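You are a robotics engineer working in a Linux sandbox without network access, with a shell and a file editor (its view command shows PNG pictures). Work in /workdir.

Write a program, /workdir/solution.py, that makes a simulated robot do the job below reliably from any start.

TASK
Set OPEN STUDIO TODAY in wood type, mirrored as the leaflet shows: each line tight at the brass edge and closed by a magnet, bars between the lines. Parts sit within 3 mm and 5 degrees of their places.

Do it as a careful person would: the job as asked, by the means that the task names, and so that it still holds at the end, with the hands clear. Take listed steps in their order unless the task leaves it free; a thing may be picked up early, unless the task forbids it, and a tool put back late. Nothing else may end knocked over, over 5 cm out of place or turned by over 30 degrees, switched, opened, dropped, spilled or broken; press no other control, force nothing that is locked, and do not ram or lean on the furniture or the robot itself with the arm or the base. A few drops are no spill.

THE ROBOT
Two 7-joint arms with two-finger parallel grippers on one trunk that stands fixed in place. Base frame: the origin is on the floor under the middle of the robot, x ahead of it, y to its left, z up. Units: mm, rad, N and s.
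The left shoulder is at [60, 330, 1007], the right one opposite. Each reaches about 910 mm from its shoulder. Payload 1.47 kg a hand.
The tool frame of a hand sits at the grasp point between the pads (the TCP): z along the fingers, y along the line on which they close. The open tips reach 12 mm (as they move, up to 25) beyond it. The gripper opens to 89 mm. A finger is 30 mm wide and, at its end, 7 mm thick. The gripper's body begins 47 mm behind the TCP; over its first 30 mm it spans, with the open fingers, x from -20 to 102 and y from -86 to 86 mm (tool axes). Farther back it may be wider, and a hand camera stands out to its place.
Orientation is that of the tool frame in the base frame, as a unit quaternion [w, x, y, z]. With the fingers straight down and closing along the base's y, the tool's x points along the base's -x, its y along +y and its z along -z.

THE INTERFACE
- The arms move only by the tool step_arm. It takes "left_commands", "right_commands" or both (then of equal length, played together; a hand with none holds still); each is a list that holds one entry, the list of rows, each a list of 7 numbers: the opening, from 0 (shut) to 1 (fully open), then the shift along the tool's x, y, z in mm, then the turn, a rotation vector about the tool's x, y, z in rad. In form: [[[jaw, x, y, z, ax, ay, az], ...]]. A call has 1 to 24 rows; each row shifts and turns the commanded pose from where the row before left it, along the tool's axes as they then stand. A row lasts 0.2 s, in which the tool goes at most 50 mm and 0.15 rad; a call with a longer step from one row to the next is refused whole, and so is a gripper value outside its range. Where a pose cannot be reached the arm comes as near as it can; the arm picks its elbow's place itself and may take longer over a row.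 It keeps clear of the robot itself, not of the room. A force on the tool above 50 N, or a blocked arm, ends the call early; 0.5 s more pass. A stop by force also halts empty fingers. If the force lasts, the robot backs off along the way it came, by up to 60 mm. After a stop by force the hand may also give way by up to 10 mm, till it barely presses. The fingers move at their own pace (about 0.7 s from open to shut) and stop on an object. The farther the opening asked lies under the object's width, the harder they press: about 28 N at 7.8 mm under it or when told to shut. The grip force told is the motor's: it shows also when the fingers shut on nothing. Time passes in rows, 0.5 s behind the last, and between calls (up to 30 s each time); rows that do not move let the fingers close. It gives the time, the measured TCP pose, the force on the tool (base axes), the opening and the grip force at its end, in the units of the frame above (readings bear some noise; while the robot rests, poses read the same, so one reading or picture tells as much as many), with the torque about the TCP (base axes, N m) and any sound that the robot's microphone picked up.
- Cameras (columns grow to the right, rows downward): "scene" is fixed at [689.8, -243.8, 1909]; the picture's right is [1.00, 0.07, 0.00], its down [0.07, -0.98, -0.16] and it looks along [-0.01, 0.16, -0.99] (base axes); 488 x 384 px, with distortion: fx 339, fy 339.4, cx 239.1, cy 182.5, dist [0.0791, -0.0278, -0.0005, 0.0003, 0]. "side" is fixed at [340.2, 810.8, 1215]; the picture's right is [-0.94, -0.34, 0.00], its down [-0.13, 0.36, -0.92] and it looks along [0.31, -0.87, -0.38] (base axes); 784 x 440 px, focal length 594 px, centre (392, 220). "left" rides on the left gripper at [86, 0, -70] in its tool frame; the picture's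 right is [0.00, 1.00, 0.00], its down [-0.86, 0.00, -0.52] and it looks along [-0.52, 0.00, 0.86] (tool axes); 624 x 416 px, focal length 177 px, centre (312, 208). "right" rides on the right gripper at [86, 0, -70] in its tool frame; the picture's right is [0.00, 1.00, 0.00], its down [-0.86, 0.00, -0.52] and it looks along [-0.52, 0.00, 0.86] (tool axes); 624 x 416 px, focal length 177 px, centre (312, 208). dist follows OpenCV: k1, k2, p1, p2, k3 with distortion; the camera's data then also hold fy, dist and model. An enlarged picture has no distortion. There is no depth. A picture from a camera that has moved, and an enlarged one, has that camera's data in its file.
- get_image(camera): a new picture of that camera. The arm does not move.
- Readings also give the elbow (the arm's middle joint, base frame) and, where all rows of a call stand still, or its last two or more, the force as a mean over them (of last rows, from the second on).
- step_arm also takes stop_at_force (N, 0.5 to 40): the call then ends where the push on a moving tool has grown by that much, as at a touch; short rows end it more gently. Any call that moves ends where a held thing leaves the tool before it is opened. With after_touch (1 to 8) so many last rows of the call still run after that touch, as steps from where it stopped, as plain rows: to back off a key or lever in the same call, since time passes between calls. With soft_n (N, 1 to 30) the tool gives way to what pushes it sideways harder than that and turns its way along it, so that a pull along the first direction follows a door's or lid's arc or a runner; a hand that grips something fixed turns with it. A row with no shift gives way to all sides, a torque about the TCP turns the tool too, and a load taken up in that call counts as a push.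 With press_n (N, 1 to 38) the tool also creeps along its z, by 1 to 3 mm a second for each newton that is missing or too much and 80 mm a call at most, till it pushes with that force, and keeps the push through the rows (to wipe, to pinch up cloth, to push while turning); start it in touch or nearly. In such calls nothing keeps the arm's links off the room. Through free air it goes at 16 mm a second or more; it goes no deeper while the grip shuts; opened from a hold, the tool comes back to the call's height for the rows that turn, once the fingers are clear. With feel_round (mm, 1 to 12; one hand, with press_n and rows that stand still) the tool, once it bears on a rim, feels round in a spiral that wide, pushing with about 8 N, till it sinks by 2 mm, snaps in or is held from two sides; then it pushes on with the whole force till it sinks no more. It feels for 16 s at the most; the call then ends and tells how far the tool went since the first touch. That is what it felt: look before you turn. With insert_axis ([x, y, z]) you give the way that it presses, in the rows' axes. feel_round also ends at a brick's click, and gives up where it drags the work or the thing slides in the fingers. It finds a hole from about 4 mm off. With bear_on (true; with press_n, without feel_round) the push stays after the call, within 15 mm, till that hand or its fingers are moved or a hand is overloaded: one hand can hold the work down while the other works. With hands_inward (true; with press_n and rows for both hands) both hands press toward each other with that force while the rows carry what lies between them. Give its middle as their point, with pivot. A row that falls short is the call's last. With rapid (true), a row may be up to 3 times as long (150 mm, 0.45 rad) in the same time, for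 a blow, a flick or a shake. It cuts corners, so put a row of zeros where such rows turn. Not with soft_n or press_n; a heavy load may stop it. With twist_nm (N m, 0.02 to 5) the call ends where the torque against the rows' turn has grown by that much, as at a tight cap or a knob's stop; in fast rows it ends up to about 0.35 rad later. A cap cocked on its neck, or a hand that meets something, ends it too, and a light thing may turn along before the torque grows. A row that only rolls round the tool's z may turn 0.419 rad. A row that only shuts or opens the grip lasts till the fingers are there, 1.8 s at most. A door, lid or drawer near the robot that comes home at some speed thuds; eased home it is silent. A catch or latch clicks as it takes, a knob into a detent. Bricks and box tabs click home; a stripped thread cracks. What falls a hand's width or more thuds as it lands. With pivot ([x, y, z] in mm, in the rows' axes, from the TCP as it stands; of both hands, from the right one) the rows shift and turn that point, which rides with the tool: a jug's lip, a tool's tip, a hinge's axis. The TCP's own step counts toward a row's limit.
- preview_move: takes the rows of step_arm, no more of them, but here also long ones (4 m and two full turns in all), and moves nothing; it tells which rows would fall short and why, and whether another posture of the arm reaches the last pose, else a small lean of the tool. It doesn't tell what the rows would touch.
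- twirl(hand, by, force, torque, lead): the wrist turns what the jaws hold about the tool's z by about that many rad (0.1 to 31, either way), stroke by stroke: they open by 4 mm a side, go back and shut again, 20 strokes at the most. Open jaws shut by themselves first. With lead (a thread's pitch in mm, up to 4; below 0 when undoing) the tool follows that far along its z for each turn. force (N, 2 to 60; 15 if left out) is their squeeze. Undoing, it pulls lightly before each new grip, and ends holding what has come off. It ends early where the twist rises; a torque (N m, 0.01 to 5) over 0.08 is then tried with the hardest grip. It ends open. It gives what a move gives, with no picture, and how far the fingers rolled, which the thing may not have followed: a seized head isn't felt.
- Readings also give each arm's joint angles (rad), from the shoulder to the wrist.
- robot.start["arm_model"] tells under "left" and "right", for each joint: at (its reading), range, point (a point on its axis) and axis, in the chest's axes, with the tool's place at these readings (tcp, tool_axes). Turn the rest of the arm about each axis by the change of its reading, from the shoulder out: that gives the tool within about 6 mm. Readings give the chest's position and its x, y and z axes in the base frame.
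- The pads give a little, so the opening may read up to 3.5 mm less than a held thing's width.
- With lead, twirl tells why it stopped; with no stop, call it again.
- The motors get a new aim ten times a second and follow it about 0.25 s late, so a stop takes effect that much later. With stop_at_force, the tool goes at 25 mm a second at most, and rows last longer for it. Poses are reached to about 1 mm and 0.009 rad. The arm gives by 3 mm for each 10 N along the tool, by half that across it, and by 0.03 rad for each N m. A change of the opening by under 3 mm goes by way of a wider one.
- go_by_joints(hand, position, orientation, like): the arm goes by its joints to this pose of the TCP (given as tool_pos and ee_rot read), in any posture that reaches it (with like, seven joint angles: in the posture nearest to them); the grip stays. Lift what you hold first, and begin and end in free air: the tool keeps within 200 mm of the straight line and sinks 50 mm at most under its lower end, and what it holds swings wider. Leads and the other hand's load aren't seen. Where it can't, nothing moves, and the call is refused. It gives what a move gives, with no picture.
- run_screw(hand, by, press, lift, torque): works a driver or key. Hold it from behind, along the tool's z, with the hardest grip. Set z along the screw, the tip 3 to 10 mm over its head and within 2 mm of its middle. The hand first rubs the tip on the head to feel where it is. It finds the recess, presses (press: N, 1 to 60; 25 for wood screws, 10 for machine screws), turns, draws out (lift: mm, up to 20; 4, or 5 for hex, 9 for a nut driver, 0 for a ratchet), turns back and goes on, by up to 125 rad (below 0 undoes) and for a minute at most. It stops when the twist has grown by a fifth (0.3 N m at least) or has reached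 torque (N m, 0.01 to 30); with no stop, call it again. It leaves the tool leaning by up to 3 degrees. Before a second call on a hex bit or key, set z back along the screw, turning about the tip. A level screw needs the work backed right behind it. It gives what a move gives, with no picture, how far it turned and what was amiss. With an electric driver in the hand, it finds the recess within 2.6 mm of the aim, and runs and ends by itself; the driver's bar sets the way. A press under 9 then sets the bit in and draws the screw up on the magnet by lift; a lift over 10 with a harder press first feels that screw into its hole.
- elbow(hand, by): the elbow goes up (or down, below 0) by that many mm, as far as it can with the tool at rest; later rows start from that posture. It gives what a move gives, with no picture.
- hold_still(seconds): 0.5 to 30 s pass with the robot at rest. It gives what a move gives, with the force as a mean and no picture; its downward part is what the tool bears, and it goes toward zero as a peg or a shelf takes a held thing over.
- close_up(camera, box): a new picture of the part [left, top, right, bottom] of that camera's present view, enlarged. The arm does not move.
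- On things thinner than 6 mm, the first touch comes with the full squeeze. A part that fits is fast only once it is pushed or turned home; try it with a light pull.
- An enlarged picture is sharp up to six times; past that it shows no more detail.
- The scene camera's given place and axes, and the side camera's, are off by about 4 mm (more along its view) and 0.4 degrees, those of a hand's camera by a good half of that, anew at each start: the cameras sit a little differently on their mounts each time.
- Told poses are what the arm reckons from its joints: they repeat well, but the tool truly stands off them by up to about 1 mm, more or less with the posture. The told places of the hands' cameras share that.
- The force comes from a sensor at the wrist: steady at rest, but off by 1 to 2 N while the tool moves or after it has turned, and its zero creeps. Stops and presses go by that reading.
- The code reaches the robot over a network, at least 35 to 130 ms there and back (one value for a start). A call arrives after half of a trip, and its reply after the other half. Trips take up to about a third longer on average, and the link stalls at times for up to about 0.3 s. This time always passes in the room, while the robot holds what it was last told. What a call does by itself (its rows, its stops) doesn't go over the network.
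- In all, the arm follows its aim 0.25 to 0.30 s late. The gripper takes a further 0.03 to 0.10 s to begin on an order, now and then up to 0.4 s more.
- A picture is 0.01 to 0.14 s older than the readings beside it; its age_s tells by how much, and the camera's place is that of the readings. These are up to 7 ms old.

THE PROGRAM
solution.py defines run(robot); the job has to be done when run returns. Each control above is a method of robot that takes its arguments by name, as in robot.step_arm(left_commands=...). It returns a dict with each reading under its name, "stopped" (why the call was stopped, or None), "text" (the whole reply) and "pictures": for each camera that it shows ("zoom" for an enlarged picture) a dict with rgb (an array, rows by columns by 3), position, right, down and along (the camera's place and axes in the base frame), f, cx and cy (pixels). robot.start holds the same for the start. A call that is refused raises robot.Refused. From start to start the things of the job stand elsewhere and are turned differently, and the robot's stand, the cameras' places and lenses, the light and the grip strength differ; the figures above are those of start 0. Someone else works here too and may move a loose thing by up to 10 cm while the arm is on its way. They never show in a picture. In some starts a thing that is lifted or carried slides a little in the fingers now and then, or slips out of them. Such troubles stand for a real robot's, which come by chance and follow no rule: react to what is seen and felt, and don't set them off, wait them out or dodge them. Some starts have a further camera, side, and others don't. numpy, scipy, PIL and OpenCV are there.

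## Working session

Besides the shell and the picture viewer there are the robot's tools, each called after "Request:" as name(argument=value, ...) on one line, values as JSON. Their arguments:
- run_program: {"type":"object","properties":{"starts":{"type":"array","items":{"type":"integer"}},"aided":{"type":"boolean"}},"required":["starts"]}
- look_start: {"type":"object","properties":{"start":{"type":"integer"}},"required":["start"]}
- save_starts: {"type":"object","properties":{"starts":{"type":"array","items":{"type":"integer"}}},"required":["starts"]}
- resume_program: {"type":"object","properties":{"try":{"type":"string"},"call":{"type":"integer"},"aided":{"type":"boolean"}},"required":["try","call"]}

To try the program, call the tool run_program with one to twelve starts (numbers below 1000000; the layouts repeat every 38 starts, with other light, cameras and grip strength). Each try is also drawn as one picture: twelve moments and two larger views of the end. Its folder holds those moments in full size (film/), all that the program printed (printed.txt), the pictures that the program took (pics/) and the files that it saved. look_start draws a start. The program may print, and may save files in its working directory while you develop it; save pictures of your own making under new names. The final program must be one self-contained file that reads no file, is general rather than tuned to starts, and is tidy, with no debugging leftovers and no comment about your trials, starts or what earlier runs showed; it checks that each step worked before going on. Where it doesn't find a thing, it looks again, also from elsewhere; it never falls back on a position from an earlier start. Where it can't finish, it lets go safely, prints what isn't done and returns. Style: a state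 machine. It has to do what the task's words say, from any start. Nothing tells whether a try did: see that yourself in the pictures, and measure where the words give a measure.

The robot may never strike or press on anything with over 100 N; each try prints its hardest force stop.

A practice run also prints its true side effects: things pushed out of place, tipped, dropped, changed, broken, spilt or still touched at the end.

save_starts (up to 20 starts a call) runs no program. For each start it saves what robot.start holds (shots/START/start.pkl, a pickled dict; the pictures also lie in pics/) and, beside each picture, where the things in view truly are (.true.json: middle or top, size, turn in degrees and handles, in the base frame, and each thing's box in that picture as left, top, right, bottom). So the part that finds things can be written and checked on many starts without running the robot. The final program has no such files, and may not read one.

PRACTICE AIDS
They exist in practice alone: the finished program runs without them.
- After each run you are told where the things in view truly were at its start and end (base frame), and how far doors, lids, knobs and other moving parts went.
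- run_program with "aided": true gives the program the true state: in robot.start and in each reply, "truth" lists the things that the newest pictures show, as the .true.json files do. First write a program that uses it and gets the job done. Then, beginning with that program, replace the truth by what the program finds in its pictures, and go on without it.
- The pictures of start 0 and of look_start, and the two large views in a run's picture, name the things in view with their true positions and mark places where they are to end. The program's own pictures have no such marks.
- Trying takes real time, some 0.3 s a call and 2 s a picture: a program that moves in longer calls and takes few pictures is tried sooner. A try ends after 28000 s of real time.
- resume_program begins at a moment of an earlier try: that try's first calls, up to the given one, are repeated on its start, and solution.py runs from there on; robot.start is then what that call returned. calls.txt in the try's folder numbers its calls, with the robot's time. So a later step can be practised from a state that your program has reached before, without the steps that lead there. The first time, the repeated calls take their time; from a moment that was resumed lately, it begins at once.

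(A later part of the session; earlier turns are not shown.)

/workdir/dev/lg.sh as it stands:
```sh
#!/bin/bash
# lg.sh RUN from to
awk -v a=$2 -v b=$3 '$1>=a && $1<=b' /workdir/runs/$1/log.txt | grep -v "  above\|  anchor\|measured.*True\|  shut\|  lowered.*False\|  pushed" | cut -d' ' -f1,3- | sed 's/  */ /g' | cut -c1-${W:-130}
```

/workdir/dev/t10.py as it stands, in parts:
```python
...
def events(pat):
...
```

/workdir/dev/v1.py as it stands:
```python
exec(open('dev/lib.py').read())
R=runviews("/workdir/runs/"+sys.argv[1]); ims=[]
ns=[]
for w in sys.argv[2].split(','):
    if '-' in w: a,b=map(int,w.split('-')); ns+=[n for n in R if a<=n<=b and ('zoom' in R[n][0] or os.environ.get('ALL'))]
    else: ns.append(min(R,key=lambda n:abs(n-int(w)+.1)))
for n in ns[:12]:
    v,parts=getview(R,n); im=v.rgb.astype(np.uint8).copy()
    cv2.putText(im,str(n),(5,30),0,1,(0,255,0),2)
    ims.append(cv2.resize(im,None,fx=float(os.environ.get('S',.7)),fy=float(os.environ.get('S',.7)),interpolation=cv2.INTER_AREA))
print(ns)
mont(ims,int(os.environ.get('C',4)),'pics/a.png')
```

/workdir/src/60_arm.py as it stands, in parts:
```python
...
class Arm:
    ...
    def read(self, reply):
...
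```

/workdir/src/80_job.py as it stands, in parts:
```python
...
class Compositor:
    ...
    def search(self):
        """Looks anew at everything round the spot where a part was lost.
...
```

View /workdir/pics/a.png

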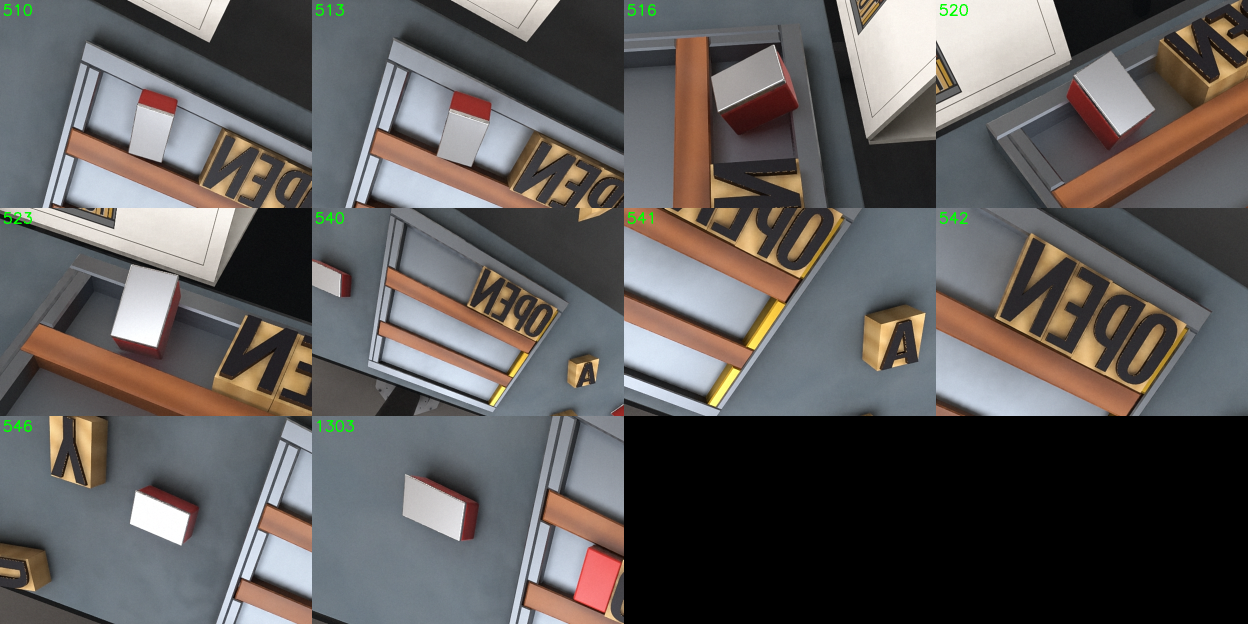

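```bash
cd /workdir; cat runs/021_start23/printed.txt | uniq -c; W=150 dev/lg.sh 021_start23 0 900 | grep -v "hover\|preview\|swing\|swung" | awk '$1<100 && /found/ {next} {print}' | cut -c1-150 | head -150
```

```text
      1 Trying again for the O of OPEN: the part left the fingers.
      3 Trying again for the magnet of OPEN: the part left the fingers.
      1 Trying again for the T of STUDIO: the part left the fingers.
      1 Trying again for the U of STUDIO: the part left the fingers.
      1 Trying again for the I of STUDIO: the part left the fingers.
      1 Trying again for the E of OPEN: the fingers met something.
      1 Trying again for the O of TODAY: the part left the fingers.
      2 Trying again for the Y of TODAY: the part left the fingers.
      1 Trying again for the magnet of TODAY: the part left the fingers.
      1 Trying again for the magnet of TODAY: the part is not where it was.
      1 Trying again for the magnet of TODAY: the fingers met something.
      1 Not set: the magnet of OPEN, the I of STUDIO, the O of STUDIO, the magnet of STUDIO.
12 40 press 529.2074806991387 45.86924267992835 [528. 42.1 761.3] 0.75 756
22 63 lens right [ 2.6 -0.8 -1.7] [-0.5 1.3 -3.7] [-1.2 2.6 -1.1] 0.83 [1. 0.99 1.01]
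25 73 touch True 1.69 [-0.2 -0.1 0.5] 29.6
39 107 lens left [0.8 2.1 4.8] [ 2.4 -5.3 -1.3] [1. 2.8 2.1] 0.67 [1.04 0.99 0.97]
42 119 touch True 0.89 [-0.5 0.7 0.6] 29.6
46 126 leaflet ((np.float64(120.0), np.float64(30.0), -12.0), (np.float64(132.0), np.float64(502.0), 3.0))
79 183 nothing wood [ 53. -453. 6.] 1 
90 203 nothing wood [ 57. -458. 6.] 1 
100 224 nothing wood [ 57. -458. 6.] 4 [np.float64(0.21), np.float64(0.07), np.float64(0.03), np.float64(0.21), np.float64(0.21), np.float64(0.08), np
100 224 survey: ['D', 'D', 'E', 'I', 'N', 'O', 'O', 'O', 'P', 'S', 'T', 'T', 'U', 'Y', 'bar', 'bar', 'magnet', 'magnet', 'magnet']
100 224 a bar <- bar at (-0, -147) right cost 0.0 gap 7.0 to [29. 0. 6.] lean 0 skew 0 w 18.0 [0. 0. 1.]
112 250 in hand 0.84 [-0.66 -0.39 -0.22] [-0.34 -0.06 0.07]
120 266 a bar <- bar at (-1, 148) left cost 2.2 gap 4.0 to [-29. 0. 6.] lean 10 skew 0 w 18.0 [0. 0. 1.]
135 296 in hand 0.69 [0.5 0.97 1.45] [-1.77 -0.07 -0.29]
143 312 the O of OPEN <- O at (-4, 329) left cost 0.0 gap 7.0 to [ 58. -75. 12.] lean 0 skew 0 w 40.0 [0. 0. 1.]
155 342 TEST TUMBLE O [ 57. -67. 43.] 0 -50
155 342 None [ 58. -64. 117.]
164 356 found U at (159, -143) 0.97 z -0.5 yaw -169 [ 0. -0. 1.] 1 
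165 358 found T at (179, -80) 0.9 z -0.5 yaw -35 [0. 0. 1.] 1 
166 360 nothing wood [ 70. -69. 6.] 1 
169 365 nothing wood [ 75. -70. 6.] 1 
178 386 found O at (67, -70) 0.78 z 16.7 yaw 85 [-0. -0.46 0.89] 4 [np.float64(0.77), np.float64(0.78), np.float64(0.41), np.float64(0.41), np.float64
181 396 the O of OPEN <- O at (67, -70) right cost 1.6 gap 7.0 to [ 40. -160. 8.] lean 3 skew 0 w 26.0 [0. 0. 1.]
194 431 down [ 0.1 -0.5 -0.7] [-0.4 -0.5 0.4]
206 451 found T at (179, -80) 1.0 z -0.5 yaw -35 [-0. -0. 1.] 1 
207 453 found U at (159, -142) 1.0 z -0.5 yaw -169 [ 0. -0. 1.] 1 
208 456 found O at (40, -163) 1.0 z 7.5 yaw 150 [-0. -0. 1.] 1 
208 456 the O of OPEN <- O at (59, -272) right cost 0.0 gap 7.0 to [ 58. -75. 12.] lean 0 skew 0 w 40.0 [0. 0. 1.]
221 487 in hand 0.75 [-0.09 -0.71 -0.44] [-0.81 0.02 -0.08]
232 510 the P of OPEN <- P at (157, -208) right cost 0.0 gap 7.0 to [ 58. -49. 12.] lean 0 skew 0 w 40.0 [0. 0. 1.]
246 542 in hand 0.71 [-0.24 -0.54 -3.51] [ 0.01 -0.22 0.06]
256 565 the E of OPEN <- E at (-45, 193) left cost 0.0 gap 7.0 to [ 58. -29. 12.] lean 0 skew 0 w 40.0 [0. 0. 1.]
271 593 in hand 0.55 [ 0.51 -1.46 -1.73] [-0.26 -0.03 -0.22]
282 620 the N of OPEN <- N at (-23, -197) right cost 0.0 gap 7.0 to [58. -6. 12.] lean 0 skew 0 w 40.0 [0. 0. 1.]
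297 655 in hand 0.76 [-0.1 -0.68 -0.65] [-0.8 0.15 0.04]
307 675 the magnet of OPEN <- magnet at (72, -320) right cost 0.1 gap 7.0 to [58. 21. 11.] lean 0 skew 0 w 36.0 [0. 0. 1.]
320 707 TEST TUMBLE magnet [58. 13. 43.] 0 -50
320 707 None [ 59. 18. 120.]
332 726 nothing red [67. 36. 6.] 1 
335 729 nothing red [67. 35. 6.] 1 
345 750 nothing red [67. 35. 6.] 4 [np.float64(0.54), np.float64(0.55), np.float64(0.33), np.float64(0.2), np.float64(0.03), np.float64(0.53), np.floa
345 750 the magnet of OPEN <- magnet at (71, 321) left cost 0.0 gap 7.0 to [58. 20. 11.] lean 0 skew 0 w 36.0 [0. 0. 1.]
357 780 in hand 0.65 [ 1.39 -1.33 -4.08] [0.03 0.08 0.08]
361 793 lowered [ 3.24 12.38 7.41] drop 1.8 [-1.6 2.6 -0.2] True
364 799 in hand 0.67 [-0.2 0.72 -0.16] [ 0.08 0.07 -0.12]
371 820 in hand 0.58 [-0.28 -0.07 0.2 ] [ 0.12 0.12 -0.07]
375 833 lowered [ 3.24 10.3 8.02] drop 1.8 [-1.4 2.4 1. ] True
378 839 in hand 0.68 [-0.89 3.17 4.31] [-0.12 -0.1 -0.19]
382 850 lowered [ 3.35 10.74 12.68] drop 1.8 [-0.7 2.6 1.2] True
385 856 in hand 0.57 [ 0.86 -1.5 -2.75] [ 0.12 0.08 -0.1 ]
387 861 lowered [ 5.04 8.73 25.09] drop 1.8 [-0.2 2.1 0.3] True
393 880 down [ 0.5 0.4 -2.6] [-0.2 -0. 0.8]
405 894 nothing red [57. 70. 6.] 1 
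408 897 nothing red [57. 67. 6.] 1 
418 918 nothing red [57. 67. 6.] 4 [np.float64(0.48), np.float64(0.49), np.float64(0.49), np.float64(0.47), np.float64(0.02), np.float64(0.3), np.floa
418 918 the magnet of OPEN <- magnet at (70, 323) left cost 0.0 gap 7.0 to [58. 21. 11.] lean 0 skew 0 w 36.0 [0. 0. 1.]
431 950 in hand 0.81 [ 0.11 1.79 -0.03] [ 0.17 0.25 -0.02]
433 953 lowered [ 0.68 -0.1 23.62] drop 1.8 [ 0.4 0.3 -0.6] True
437 960 in hand 0.96 [ 0.15 0.19 -0.27] [ 0.29 0.05 -0.1 ]
439 963 lowered [ 0.3 -0.56 23.45] drop 1.8 [ 0.1 -0.4 0.2] True
443 968 in hand 0.96 [-0.05 -0.12 -0.01] [ 0.27 0.27 -0.22]
445 973 lowered [ 0.14 -1.1 23.12] drop 1.8 [ 0.4 0. -0.1] True
449 978 in hand 0.89 [ 0.04 -0.11 0.34] [ 0.24 0.22 -0.26]
451 982 lowered [ 0.33 -0.69 23.38] drop 1.8 [-0. 0.5 0.4] True
457 down [ 0.3 -0.2 23.3] [0.2 0.1 0. ]
468 the magnet of OPEN <- magnet at (0, -320) right cost 0.1 gap 7.0 to [58. 20. 11.] lean 0 skew 0 w 36.0 [0. 0. 1.]
479 halt: stopped in row 16 (right hand): the held thing left the tool; the commanded pose is now the measured one [ -23.3 -131.3 -1.6] 67.5 [-2.201, 
480 None [ 26. -161. 67.]
490 found magnet at (12, -216) 1.0 z 7.0 yaw 145 [-0. -0. 1.] 1 
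491 found O at (39, -161) 1.0 z 7.5 yaw 150 [-0. 0. 1.] 1 
491 the magnet of OPEN <- magnet at (12, -216) right cost 1.1 gap 4.0 to [58. 20. 11.] lean 0 skew 0 w 36.0 [0. 0. 1.]
500 halt: stopped in row 12 (right hand): the held thing left the tool; the commanded pose is now the measured one [ -22.9 -139.4 -0.2] 71.6 [-2.182, 
501 None [ 35. -114. 69.]
511 nothing red [ -5. -143. 6.] 1 
512 found U at (159, -138) 0.99 z -0.5 yaw -168 [ 0. -0. 1.] 1 
513 found O at (40, -161) 1.0 z 7.5 yaw 150 [-0. 0. 1.] 1 
516 nothing red [ -4. -144. 6.] 1 
521 halt: None [ 20.5 -40.7 -0.2] 23.8 [-0.754, -1.15, 1.784, 2.47, 0.913, 0.489, 0.609] 266 -102
527 found magnet at (-1, -146) 0.97 z 8.0 yaw 166 [ 1. 0. -0.] 4 [np.float64(0.97), np.float64(0.97), np.float64(0.3), np.float64(0.46), np.float64(0.
530 the magnet of OPEN <- magnet at (75, 323) left cost 2.8 gap 7.0 to [58. 20. 11.] lean 25 skew 0 w 36.0 [0. 0. 1.]
536 found magnet at (78, 324) 0.99 z 30.6 yaw 91 [ 0.01 -0.01 1. ] 1 
536 the magnet of OPEN <- magnet at (78, 324) left cost 0.0 gap 7.0 to [58. 20. 11.] lean 1 skew 0 w 36.0 [0. 0. 1.]
548 in hand 0.58 [0.36 2.06 0.54] [-0. 0.02 -0.06]
560 the S of STUDIO <- S at (167, -292) right cost 0.0 gap 7.0 to [ 0. -77. 12.] lean 0 skew 0 w 40.0 [0. 0. 1.]
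575 in hand 0.78 [-0.35 -0.55 -0.61] [-0.91 -0.03 -0.11]
585 the T of STUDIO <- T at (20, 194) left cost 0.0 gap 7.0 to [ 0. -54. 12.] lean 0 skew 0 w 40.0 [0. 0. 1.]
600 TEST TUMBLE T [ 0. -46. 53.] 0 -50
600 None [ 0. -40. 126.]
611 nothing red [ -4. -146. 6.] 1 
612 found O at (39, -161) 0.97 z 7.5 yaw 150 [ 0. -0. 1.] 1 
613 nothing wood [-17. -42. 6.] 1 
618 nothing red [ -4. -144. 6.] 1 
628 found magnet at (-1, -145) 0.99 z 8.0 yaw 145 [ 1. 0. -0.] 4 [np.float64(0.99), np.float64(0.99), np.float64(0.34), np.float64(0.36), np.float64(0
634 nothing wood [-17. -47. 6.] 1 
645 found T at (-15, -44) 0.95 z 21.8 yaw 90 [-0. -0.77 -0.63] 4 [np.float64(0.95), np.float64(0.95), np.float64(0.56), np.float64(0.59), np.float64(0
648 the T of STUDIO <- T at (-15, -44) right cost 3.8 gap 7.0 to [ -70. -160. 16.] lean 9 skew 0 w 21.0 [ 0. -1. 0.]
660 down [ 0.4 -0.2 0.3] [-0.4 0.1 0.8]
673 nothing red [ -3. -146. 6.] 1 
674 found O at (40, -161) 1.0 z 7.5 yaw 150 [-0. 0. 1.] 1 
675 nothing wood [ -77. -167. 6.] 1 
678 nothing red [ -4. -144. 6.] 1 
689 found magnet at (-1, -146) 0.96 z 8.0 yaw -7 [ 1. -0. 0.] 4 [np.float64(0.96), np.float64(0.96), np.float64(0.04), np.float64(0.37), np.float64(0.
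695 nothing wood [ -75. -162. 6.] 1 
707 found T at (-70, -160) 0.89 z 16.0 yaw 89 [-0. 1. -0.] 4 [np.float64(0.86), np.float64(0.89), np.float64(0.45), np.float64(0.88), np.float64(0.46)
712 the T of STUDIO <- T at (179, -80) right cost 1.2 gap 4.0 to [ 0. -55. 12.] lean 5 skew 0 w 40.0 [0. 0. 1.]
724 in hand 0.68 [-0.1 -1.85 -1.05] [-0.72 0.11 -0.06]
734 the U of STUDIO <- U at (159, -138) right cost 0.0 gap 7.0 to [ 0. -30. 12.] lean 0 skew 0 w 40.0 [0. 0. 1.]
745 TEST TUMBLE U [ 19. -44. 45.] 1 55
745 None [ 20. -40. 118.]
756 nothing red [ -3. -146. 6.] 1 
757 found U at (-0, -24) 0.98 z 18.2 yaw -164 [0. 0.54 0.84] 1 
758 found O at (40, -161) 0.96 z 7.5 yaw 150 [-0. 0. 1.] 1 
761 nothing red [ -4. -144. 6.] 1 
766 halt: None [ 20.6 -42.6 -0.2] 24.2 [2.388, 1.136, -1.356, 2.48, 0.922, 0.473, 0.593] 266 -102
772 found magnet at (-1, -146) 0.97 z 8.0 yaw 158 [-1. 0. 0.] 4 [np.float64(0.97), np.float64(0.97), np.float64(0.31), np.float64(0.46), np.float64(0.
778 found U at (-0, -24) 0.98 z 18.2 yaw -164 [-0. 0.54 0.84] 1 
789 found U at (0, -24) 0.85 z 20.4 yaw -164 [-0.01 0.55 0.83] 4 [np.float64(0.84), np.float64(0.55), np.float64(0.85), np.float64(0.58), np.float64(0
792 nothing wood [ -0. -56. 6.] 1 
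803 nothing wood [ -0. -56. 6.] 4 [np.float64(0.21), np.float64(0.01), np.float64(0.11), np.float64(0.2), np.float64(0.07), np.float64(0.42), np.float
803 the U of STUDIO <- U at (0, -24) left cost 2.0 gap 7.0 to [ 0. 160. 8.] lean 4 skew 0 w 27.0 [0. 0. 1.]
817 down [0.3 0.1 0.6] [0.2 0.1 0.6]
830 nothing red [ -4. -146. 6.] 1 
831 nothing red [ 67. 134. 6.] 1 
836 nothing red [ -4. -144. 6.] 1 
847 found magnet at (-1, -146) 0.99 z 8.0 yaw -11 [-1. -0. -0.] 4 [np.float64(0.99), np.float64(0.99), np.float64(0.35), np.float64(0.42), np.float64(
855 nothing red [ 65. 131. 6.] 1 
865 nothing red [ 65. 131. 6.] 4 [np.float64(0.47), np.float64(0.48), np.float64(0.42), np.float64(0.19), np.float64(0.19), np.float64(0.04), np.float
865 the U of STUDIO <- U at (0, 160) left cost 0.0 gap 7.0 to [ 0. -30. 12.] lean 0 skew 0 w 40.0 [0. 0. 1.]
883 down [ 0.2 -0.2 -0.4] [-0.5 -0.1 0. ]
```

```bash
cd /workdir; S=.5 python dev/v1.py 021_start23 335-345,405-421,431,437,460-468,533-536
```

```text
[335, 338, 342, 345, 405, 408, 411, 415, 418, 421, 431, 437, 463, 464, 465, 536]
```

View /workdir/pics/a.png

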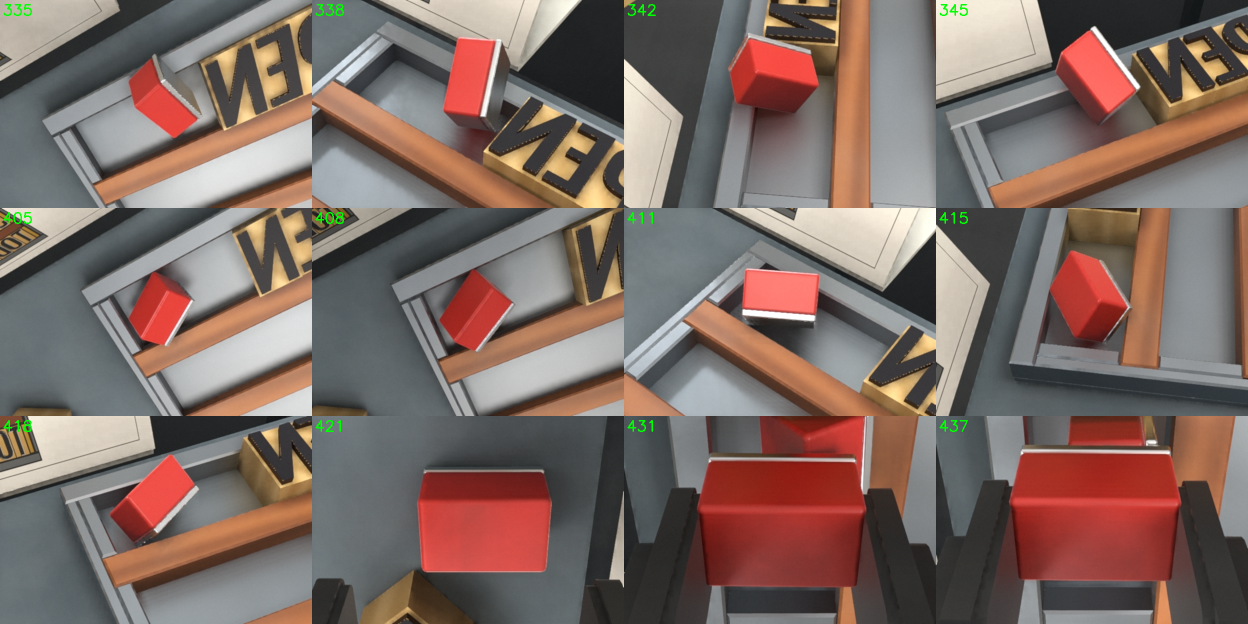

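```bash
cd /workdir; cat dev/t10.py; cat src/30_views.py
```

```text
exec(open('dev/lib.py').read())
import time,re
def events(pat):
    out=[]
    for d in sorted(glob.glob('runs/'+pat)):
        last=None
        for l in open(d+'/log.txt'):
            m=re.match(r'(\d+) +\d+ +(found (\w+) at \((\S+), (\S+)\).*|nothing (\w+) \[ *(\S+) +(\S+) .*)\] ([234]) (\d+|\[.*\])$',l.strip())
            if m:
                mat=ALLK[m[3]].material if m[3] else m[6]; spot=np.array([float(m[4] or m[7]),float(m[5] or m[8]),6.])
                if last is None or np.linalg.norm(spot-last)>4: out.append((d,int(m[1]),mat,spot,int(m[9]),re.sub(' +',' ',l.strip())[9:75]))
                last=spot
    return out
def trial(d,n,mat,spot,nv):
    R=runviews('/workdir/'+d); calls=[k for k in R if k<=n][-nv:]; V=[getview(R,k) for k in calls]; views=[v for v,_ in V]
    J=Compositor.__new__(Compositor); J.parts=V[0][1]; J.leaflet=[]; J.slots=leaflet_order()
    spot=next((s for s,_ in J.unexplained(views[0],mat) if np.linalg.norm(s-spot)<35),spot)
    p=J.identify(views[0],mat,spot); t=time.time()
    return J,views,J.make_out(views,mat,spot,p),time.time()-t
NOTE=[]
def note(best,material,spot,n,more=''): NOTE[:]=[more]
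if __name__=='__main__':
    ims=[]; ev=events(sys.argv[1]); ev=[ev[int(i)] for i in sys.argv[2].split(',')] if sys.argv[2:] else ev
    for i,(d,n,mat,spot,nv,line) in enumerate(ev):
        J,views,p,t=trial(d,n,mat,spot,nv)
        print(i,d[5:],n,line,'=>',p and (p.kind.name,round(float(p.match),2),p.place.round(1).tolist(),p.T[2,:3].round(2).tolist()),round(t,1),' '.join('%d'%(100*m) for m in NOTE[0][:14]),flush=True)
        for v in views[:4]:
            im=diag(v,p.kind,p.T,J.boxes_near(spot)) if p else v.rgb.astype(np.uint8)
            u=v.project(p.place if p else spot).astype(int); h=int(36*v.scale_at(spot)); im=cv2.getRectSubPix(im,(2*h,2*h),(float(u[0]),float(u[1])))
            im=cv2.resize(im,(190,190),interpolation=cv2.INTER_AREA); cv2.putText(im,str(i),(2,16),0,.6,(0,255,255),2); ims.append(im)
        ims+=[ims[-1]*0]*(4-len(views))
    mont(ims,8,'pics/%s.png'%os.environ.get('O','a'))


# --------------------------------------------------------------------------- pictures

class View:
    """A picture of a hand's camera, with the hand as it then stood."""

    def __init__(self, picture, arm):
        self.rgb = picture["rgb"].astype(np.float32)
        self.f = picture["f"]
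        self.centre = np.array([picture["cx"], picture["cy"]]) - 0.5
        u, _, v = np.linalg.svd(np.c_[picture["right"], picture["down"], picture["along"]])
        self.told = arm.base @ pose(u @ v, picture["position"])
        self.tool, self.opening, self.lens = arm.tool, arm.opening, arm.lens
        self._smooth, self._masks = None, {}
        __import__("pickle").dump(dict(f=self.f, centre=self.centre, told=self.told, tool=self.tool, opening=self.opening, offset=self.lens.offset, gain=self.lens.gain, parts=[(p.kind.name, p.T) for p in JOB[0].parts]), open("views.pkl", "ab"))  # DBG

    @property
    def camera(self):
        return self.told @ self.lens.offset

    @property
    def smooth(self):
        """The picture without its grain and colour cast."""
        if self._smooth is None:
            self._smooth = cv2.GaussianBlur(self.rgb, (0, 0), 0.9) * self.lens.gain
        return self._smooth

    def pixels(self, seen):
        """Where points given in the camera's frame show."""
        return seen[..., :2] / np.maximum(seen[..., 2:], 1.0) * self.f + self.centre

    def project(self, points):
        return self.pixels(apply(inverse(self.camera), points))

    def on_plane(self, pixels, z):
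        """Where the rays through the pixels meet the level plane at height z."""
        flat = (np.asarray(pixels, float) - self.centre) / self.f
        ray = np.concatenate([flat, np.ones_like(flat[..., :1])], -1) @ self.camera[:3, :3].T
        eye = self.camera[:3, 3]
        return eye + ray * (z - eye[2]) / np.minimum(ray[..., 2:], -1e-3)

    def scale_at(self, point):
        """How many pixels a mm takes at a point."""
        return self.f / max((point - self.camera[:3, 3]) @ self.camera[:3, 2], 20.0)

    def contains(self, pixels, margin=3):
        size = np.array(self.rgb.shape[1::-1])
        return np.all((pixels >= margin) & (pixels < size - 1 - margin), -1)

    def plan(self, image, T, xs, ys):
        """The image as seen from above on the xy plane of T: rows along xs, columns along ys."""
        grid = np.stack(np.broadcast_arrays(xs[:, None], ys[None, :], 0.0), -1)
        u = self.project(apply(T, grid)).astype(np.float32)
        return cv2.remap(image, u[..., 0], u[..., 1], cv2.INTER_LINEAR)

    def mask(self, material, shade=1.0):
        """The pixels that have a material's colour; with shade under 1, also in deep shadow."""
        if (material, shade) not in self._masks:
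            self._masks[material, shade] = self._mask(material, shade)
        return self._masks[material, shade]

    def _mask(self, material, shade):
        r, g, b = np.moveaxis(self.smooth, -1, 0)
        warm = r - b
        hue = (g - b) / np.maximum(warm, 1)
        rich = warm / np.maximum(r, 1)
        if material == "red":
            return (r - g > 40 * shade) & (rich > 0.42 * shade ** 0.3) & (hue < 0.17)
        if material == "brown":
            return (warm > 18 * shade) & (rich > 0.36) & (hue >= 0.17) & (hue < 0.48)
        if material == "brass":
            return (warm > 40) & (rich > 0.62) & (hue > 0.6)
        if material == "paper":
            return (np.minimum(r, b) > 110) & (np.abs(rich) < 0.25)
        glaring = ((self.rgb[..., 0] > 235) | (r > 170) & (rich > 0.3 * shade ** 0.7)) & (warm > 22) & (hue > 0.5)
        return (warm > 28 * shade) & (r > 58 * shade) & (rich > 0.3) & (hue >= 0.41 * shade ** 0.2) & (hue < 1.1) | glaring

    def finger_boxes(self):
        """The hand's own parts, as boxes that may hide things."""
        return [(self.tool, low, high) for low, high in hand_boxes(self.opening)[:SEEN_HAND_BOXES]]


class Lens:
    """How a hand's camera truly sits and tints, against what is told."""

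    def __init__(self):
        self.offset = np.eye(4)
        self.gain = np.ones(3, np.float32)


Edges = namedtuple("Edges", "points tangents inward")
Fit = namedtuple("Fit", "x support count")
FIT_STEPS = np.array([0.01] * 3 + [1e-4] * 3)
READING_SPREAD = np.array([0.15] * 3 + [5e-4] * 3)


def edge_profiles(view, T, edges, tint, reach):
    """The edge strength across each model edge, out to reach mm on both sides."""
    seen = apply(T, edges.points)
    u = view.pixels(seen)
    tangent = view.pixels(seen + 0.1 * edges.tangents @ T[:3, :3].T) - u
    normal = tangent[:, ::-1] * [1, -1] / np.maximum(np.linalg.norm(tangent, axis=1), 1e-9)[:, None]
    scale = view.f / np.maximum(seen[:, 2], 1.0)
    if tint is not None:
        inward = view.pixels(seen + 0.1 * edges.inward @ T[:3, :3].T) - u
        normal *= np.where((normal * inward).sum(1) < 0, -1, 1)[:, None]
    half = int(np.clip(np.ceil(2 * reach * np.median(scale)), 4, 40))
    step = np.maximum(0.5, reach * scale / half)
    offsets = np.arange(-half - 1, half + 2) * step[:, None]
    at = (u[:, None] + offsets[..., None] * normal[:, None]).astype(np.float32)
    colours = cv2.remap(view.smooth, at[..., 0], at[..., 1], cv2.INTER_LINEAR, borderMode=cv2.BORDER_REPLICATE)
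    if tint is None:
        level = np.log(colours + 12)
        strength = np.linalg.norm(level[:, 2:] - level[:, :-2], axis=-1) * 100
    else:
        level = colours @ np.float32(tint)
        strength = np.maximum(level[:, 2:] - level[:, :-2], 0)
    return u, normal, scale, offsets[:, 1:-1], strength


def nearest_edges(offsets, strength, floor):
    """The offset of the best edge in each profile, and whether there is a clear one."""
    closeness = 1 - 0.5 * np.linspace(-1, 1, strength.shape[1]) ** 2
    peak = np.zeros_like(strength, bool)
    peak[:, 1:-1] = (strength[:, 1:-1] >= strength[:, :-2]) & (strength[:, 1:-1] > strength[:, 2:])
    best = np.clip(np.argmax(strength * peak * closeness, 1), 1, strength.shape[1] - 2)
    rows = np.arange(len(best))
    left, mid, right = (strength[rows, best + k] for k in (-1, 0, 1))
    fraction = np.clip(0.5 * (right - left) / np.maximum(2 * mid - left - right, 1e-6), -0.5, 0.5)
    offset = offsets[rows, best] + fraction * (offsets[:, 1] - offsets[:, 0])
    return offset, peak[rows, best] & (mid > floor)


def fit_edges(model, views, place, spread, reaches, blockers=(), start=None):
    """Fits parameters x, of prior spread `spread`, so that the model's edges lie on the pictures' edges.

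    place(x, view) gives the model's pose in the view's camera frame. Each entry of reaches is one
    round, and tells how far (mm) edges are sought in it. Parameters come in sixes, as for twist().
    """
    spread = np.asarray(spread, float)
    free = np.flatnonzero(spread)
    x = np.zeros(len(spread)) if start is None else np.array(start, float)
    steps = np.resize(FIT_STEPS, len(x))
    sets, support, count = [], 0.0, 0
    for turn_number, reach in enumerate(reaches):
        if turn_number % 3 == 0:
            sets = [visible_edges(model, view, place(x, view), blockers) for view in views]
        jacobians, residuals, found, close = [], [], [], []
        for view, edges in zip(views, sets):
            if len(edges.points) < 4:
                continue
            u, normal, scale, offsets, strength = edge_profiles(view, place(x, view), edges, model.tint, reach)
            offset, clear = nearest_edges(offsets, strength, model.edge_floor)
            columns = []
            for i in free:
                nudged = x.copy()
                nudged[i] += steps[i]
                moved = view.pixels(apply(place(nudged, view), edges.points)) - u
                columns.append((moved * normal).sum(1) / scale / steps[i])
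            jacobians.append(np.array(columns).T)
            residuals.append(offset / scale)
            found.append(clear)
            close.append(clear & (np.abs(offset) < np.maximum(0.45 * scale, 1.2)))
        if not residuals:
            return Fit(x, 0.0, 0)
        J, r, found = np.vstack(jacobians), np.concatenate(residuals), np.concatenate(found)
        support, count = float(np.concatenate(close).mean()), len(r)
        width = max(0.3 * reach, 0.12)
        prior = 1 / spread[free] ** 2
        change = np.zeros(len(free))
        for k in range(4):
            weight = found / (1 + ((r - J @ change) / (width * (3 if k == 0 else 1))) ** 2) / (4 * width ** 2)
            change = np.linalg.solve(J.T @ (J * weight[:, None]) + np.diag(prior),
                                     J.T @ (weight * r) - prior * x[free])
        x[free] += change
    return Fit(x, support, count)


def fit_across(model, views, place, spread, reaches, blockers=(), start=None):
    """As fit_edges, allowing for the hand to have stood a little off its readings at each view."""
    n = len(spread)

    def loosened(x, view):
        return twist(x[n:].reshape(-1, 6)[views.index(view)]) @ place(x[:n], view)

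    start = np.r_[np.zeros(n) if start is None else start, np.zeros(6 * len(views))]
    fit = fit_edges(model, views, loosened, np.r_[spread, np.tile(READING_SPREAD, len(views))], reaches, blockers, start)
    return fit._replace(x=fit.x[:n])


def visible_edges(model, view, T, blockers):
    """The model's edges that the view should show when the model has pose T in the camera's frame."""
    edges = model.edges(view, T, blockers)
    seen = apply(T, edges.points)
    keep = view.contains(view.pixels(seen)) & (seen[:, 2] > 20)
    keep &= ~hidden(view.camera[:3, 3], apply(view.camera, seen), view.finger_boxes() + list(blockers))
    return Edges(*(array[keep] for array in edges))


def fit_pose(model, views, T, spread, reaches, blockers=()):
    """Refines the pose T of a model; spread is along and about the model's own axes."""
    seen = {id(view): inverse(view.camera) @ T for view in views}
    fit = fit_edges(model, views, lambda x, view: seen[id(view)] @ twist(x), spread, reaches, blockers)
    return T @ twist(fit.x), fit
```

```bash
cd /workdir; python - <<'E'
exec(open('dev/t10.py').read().split("if __name__")[0])
ev=events('021*')
for i,e in enumerate(ev):
    if 'nothing' in e[5] or float(re.search(r'\) (\S+)',e[5])[1])<0.8: print(i,e[0][5:],e[1],e[5])
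print(len(ev))
E
```

```text
Traceback (most recent call last):
  File "<stdin>", line 4, in <module>
TypeError: 'NoneType' object is not subscriptable
```

```bash
cd /workdir; python - <<'E'
exec(open('dev/t10.py').read().split("if __name__")[0])
ev=events('021*')
for i,e in enumerate(ev):
    m=re.search(r'\) (\S+)',e[5])
    if 'othing' in e[5] or not m or float(m[1])<0.8: print(i,e[0][5:],e[1],e[2],e[5][:60])
print(len(ev))
E
```

```text
18 021_start23 100 wood othing wood [ 57. -458. 6.] 4 [np.float64(0.21), np.float64(
19 021_start23 178 wood ound O at (67, -70) 0.78 z 16.7 yaw 85 [-0. -0.46 0.89] 4 [n
20 021_start23 345 red othing red [67. 35. 6.] 4 [np.float64(0.54), np.float64(0.55
21 021_start23 418 red othing red [57. 67. 6.] 4 [np.float64(0.48), np.float64(0.49
28 021_start23 803 wood nothing wood [ -0. -56. 6.] 4 [np.float64(0.21), np.float64(
30 021_start23 865 red nothing red [ 65. 131. 6.] 4 [np.float64(0.47), np.float64(0
32 021_start23 1024 red  nothing red [ 64. 130. 6.] 4 [np.float64(0.55), np.float64(
33 021_start23 1037 wood  found I at (-5, 16) 0.65 z 11.9 yaw 10 [0.94 0.35 0.03] 4 [
34 021_start23 1078 red  nothing red [ 63. 131. 6.] 4 [np.float64(0.61), np.float64(
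35 021_start23 1091 wood  found I at (-5, 15) 0.67 z 11.4 yaw -170 [-0.94 -0.34 0.04]
36 021_start23 1121 red  nothing red [57. 20. 6.] 4 [np.float64(0.15), np.float64(0.
37 021_start23 1134 red  nothing red [ 65. 134. 6.] 4 [np.float64(0.55), np.float64(
38 021_start23 1188 wood  nothing wood [ -2. -55. 6.] 2 [np.float64(0.23), 0.0, np.fl
39 021_start23 1200 wood  nothing wood [ 62. -82. 6.] 4 [np.float64(0.06), np.float64
40 021_start23 1214 wood  nothing wood [-7. 22. 6.] 4 [np.float64(0.6), np.float64(0.
41 021_start23 1259 red  nothing red [ -1. 158. 6.] 4 [np.float64(0.01), np.float64(
42 021_start23 1272 red  found magnet at (67, 133) 0.66 z 4.8 yaw 138 [-1. -0.01 0.0
43 021_start23 1297 wood  nothing wood [ 59. -38. 6.] 4 [np.float64(0.5), np.float64(
44 021_start23 1309 wood  nothing wood [ 58. -28. 6.] 4 [np.float64(0.59), np.float64
45 021_start23 1322 wood  found N at (61, -8) 0.66 z 9.3 yaw -90 [-0. 0.01 1. ] 4 [np
46 021_start23 1341 wood  nothing wood [-3. -3. 6.] 4 [np.float64(0.41), np.float64(0
47 021_start23 1371 wood  nothing wood [ 60. -17. 6.] 4 [np.float64(0.42), np.float64
48 021_start23 1393 wood  found I at (-5, 19) 0.65 z 10.5 yaw 7 [ 0.94 -0.33 -0.03] 4
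50 021_start23 1546 red  nothing red [ 63. 133. 6.] 4 [np.float64(0.61), np.float64(
52 021_start23 1583 wood  found I at (-5, 16) 0.64 z 15.7 yaw -23 [ 0.94 0.31 -0.13] 
53 021_start23 1614 red  nothing red [ 65. 131. 6.] 4 [np.float64(0.47), np.float64(
54 021_start23 1627 wood  nothing wood [-11. 31. 6.] 4 [np.float64(0.45), np.float64(
56 021_start23 1709 red  nothing red [ 64. 132. 6.] 4 [np.float64(0.44), np.float64(
58 021_start23 1746 wood  nothing wood [-11. 29. 6.] 4 [np.float64(0.41), np.float64(
60 021_start23 1818 red  found magnet at (67, 135) 0.72 z 3.3 yaw -93 [ 1. 0.03 -0.0
61 021_start23 1846 wood  nothing wood [-11. 31. 6.] 4 [np.float64(0.37), np.float64(
62 021_start23 1870 wood  found T at (-70, -160) 0.68 z 16.0 yaw 90 [-0. 1. -0.] 4 [n
63 021_start23 1925 red  nothing red [ 65. 132. 6.] 4 [np.float64(0.46), np.float64(
65 021_start23 1959 wood  nothing wood [-11. 30. 6.] 4 [np.float64(0.32), np.float64(
66 021_start23 1980 wood  found T at (-70, -160) 0.68 z 16.0 yaw 90 [ 0. 1. -0.] 4 [n
67 021_start23 2034 red  nothing red [ 65. 132. 6.] 4 [np.float64(0.42), np.float64(
68 021_start23 2047 wood  nothing wood [-11. 31. 6.] 4 [np.float64(0.48), np.float64(
70 021_start23 2129 wood  nothing wood [-10. 29. 6.] 4 [np.float64(0.39), np.float64(
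71 021_start23 2144 wood  nothing wood [-41. -9. 6.] 4 [np.float64(0.6), np.float64(0
73 021_start23 2228 wood  found I at (-11, 30) 0.66 z 12.2 yaw -177 [-0.92 0.4 -0.03]
74 021_start23 2268 red  found magnet at (67, 131) 0.72 z 5.3 yaw 13 [ 1. -0. 0.05] 
75 021_start23 2363 wood  found Y at (-52, 22) 0.74 z 15.9 yaw -2 [-0.9 0.43 0.01] 4 
76 021_start23 2382 wood  found I at (-58, 159) 0.77 z 2.5 yaw 74 [-1. 0. -0.] 4 [np.
77 021_start23 2439 red  nothing red [ 65. 131. 6.] 4 [np.float64(0.48), np.float64(
78 021_start23 2461 wood  found I at (-58, 160) 0.79 z 2.5 yaw 47 [ 1. 0. -0.] 4 [np.
79 021_start23 2527 red  nothing red [ 65. 131. 6.] 4 [np.float64(0.49), np.float64(
80 021_start23 2546 wood  nothing wood [-59. 161. 6.] 4 [np.float64(0.44), np.float64
81 021_start23 2576 red  found magnet at (68, 133) 0.67 z 8.0 yaw 94 [ 1. -0. 0.] 4 
82 021_start23 2608 red  nothing red [-52. 50. 6.] 4 [np.float64(0.43), np.float64(0
83 021_start23 2624 wood  nothing wood [-60. 160. 6.] 4 [np.float64(0.46), np.float64
84 021_start23 2658 red  nothing red [-53. 51. 6.] 4 [np.float64(0.49), np.float64(0
85 021_start23 2674 wood  nothing wood [-60. 160. 6.] 4 [np.float64(0.49), np.float64
88 021_start26 490 wood found I at (16, 43) 0.78 z 15.8 yaw -2 [-0.86 -0.51 -0.02] 4
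103 021_start6 878 wood found Y at (-52, 61) 0.73 z 19.3 yaw 180 [ 0.93 0.35 -0.11] 
105
```

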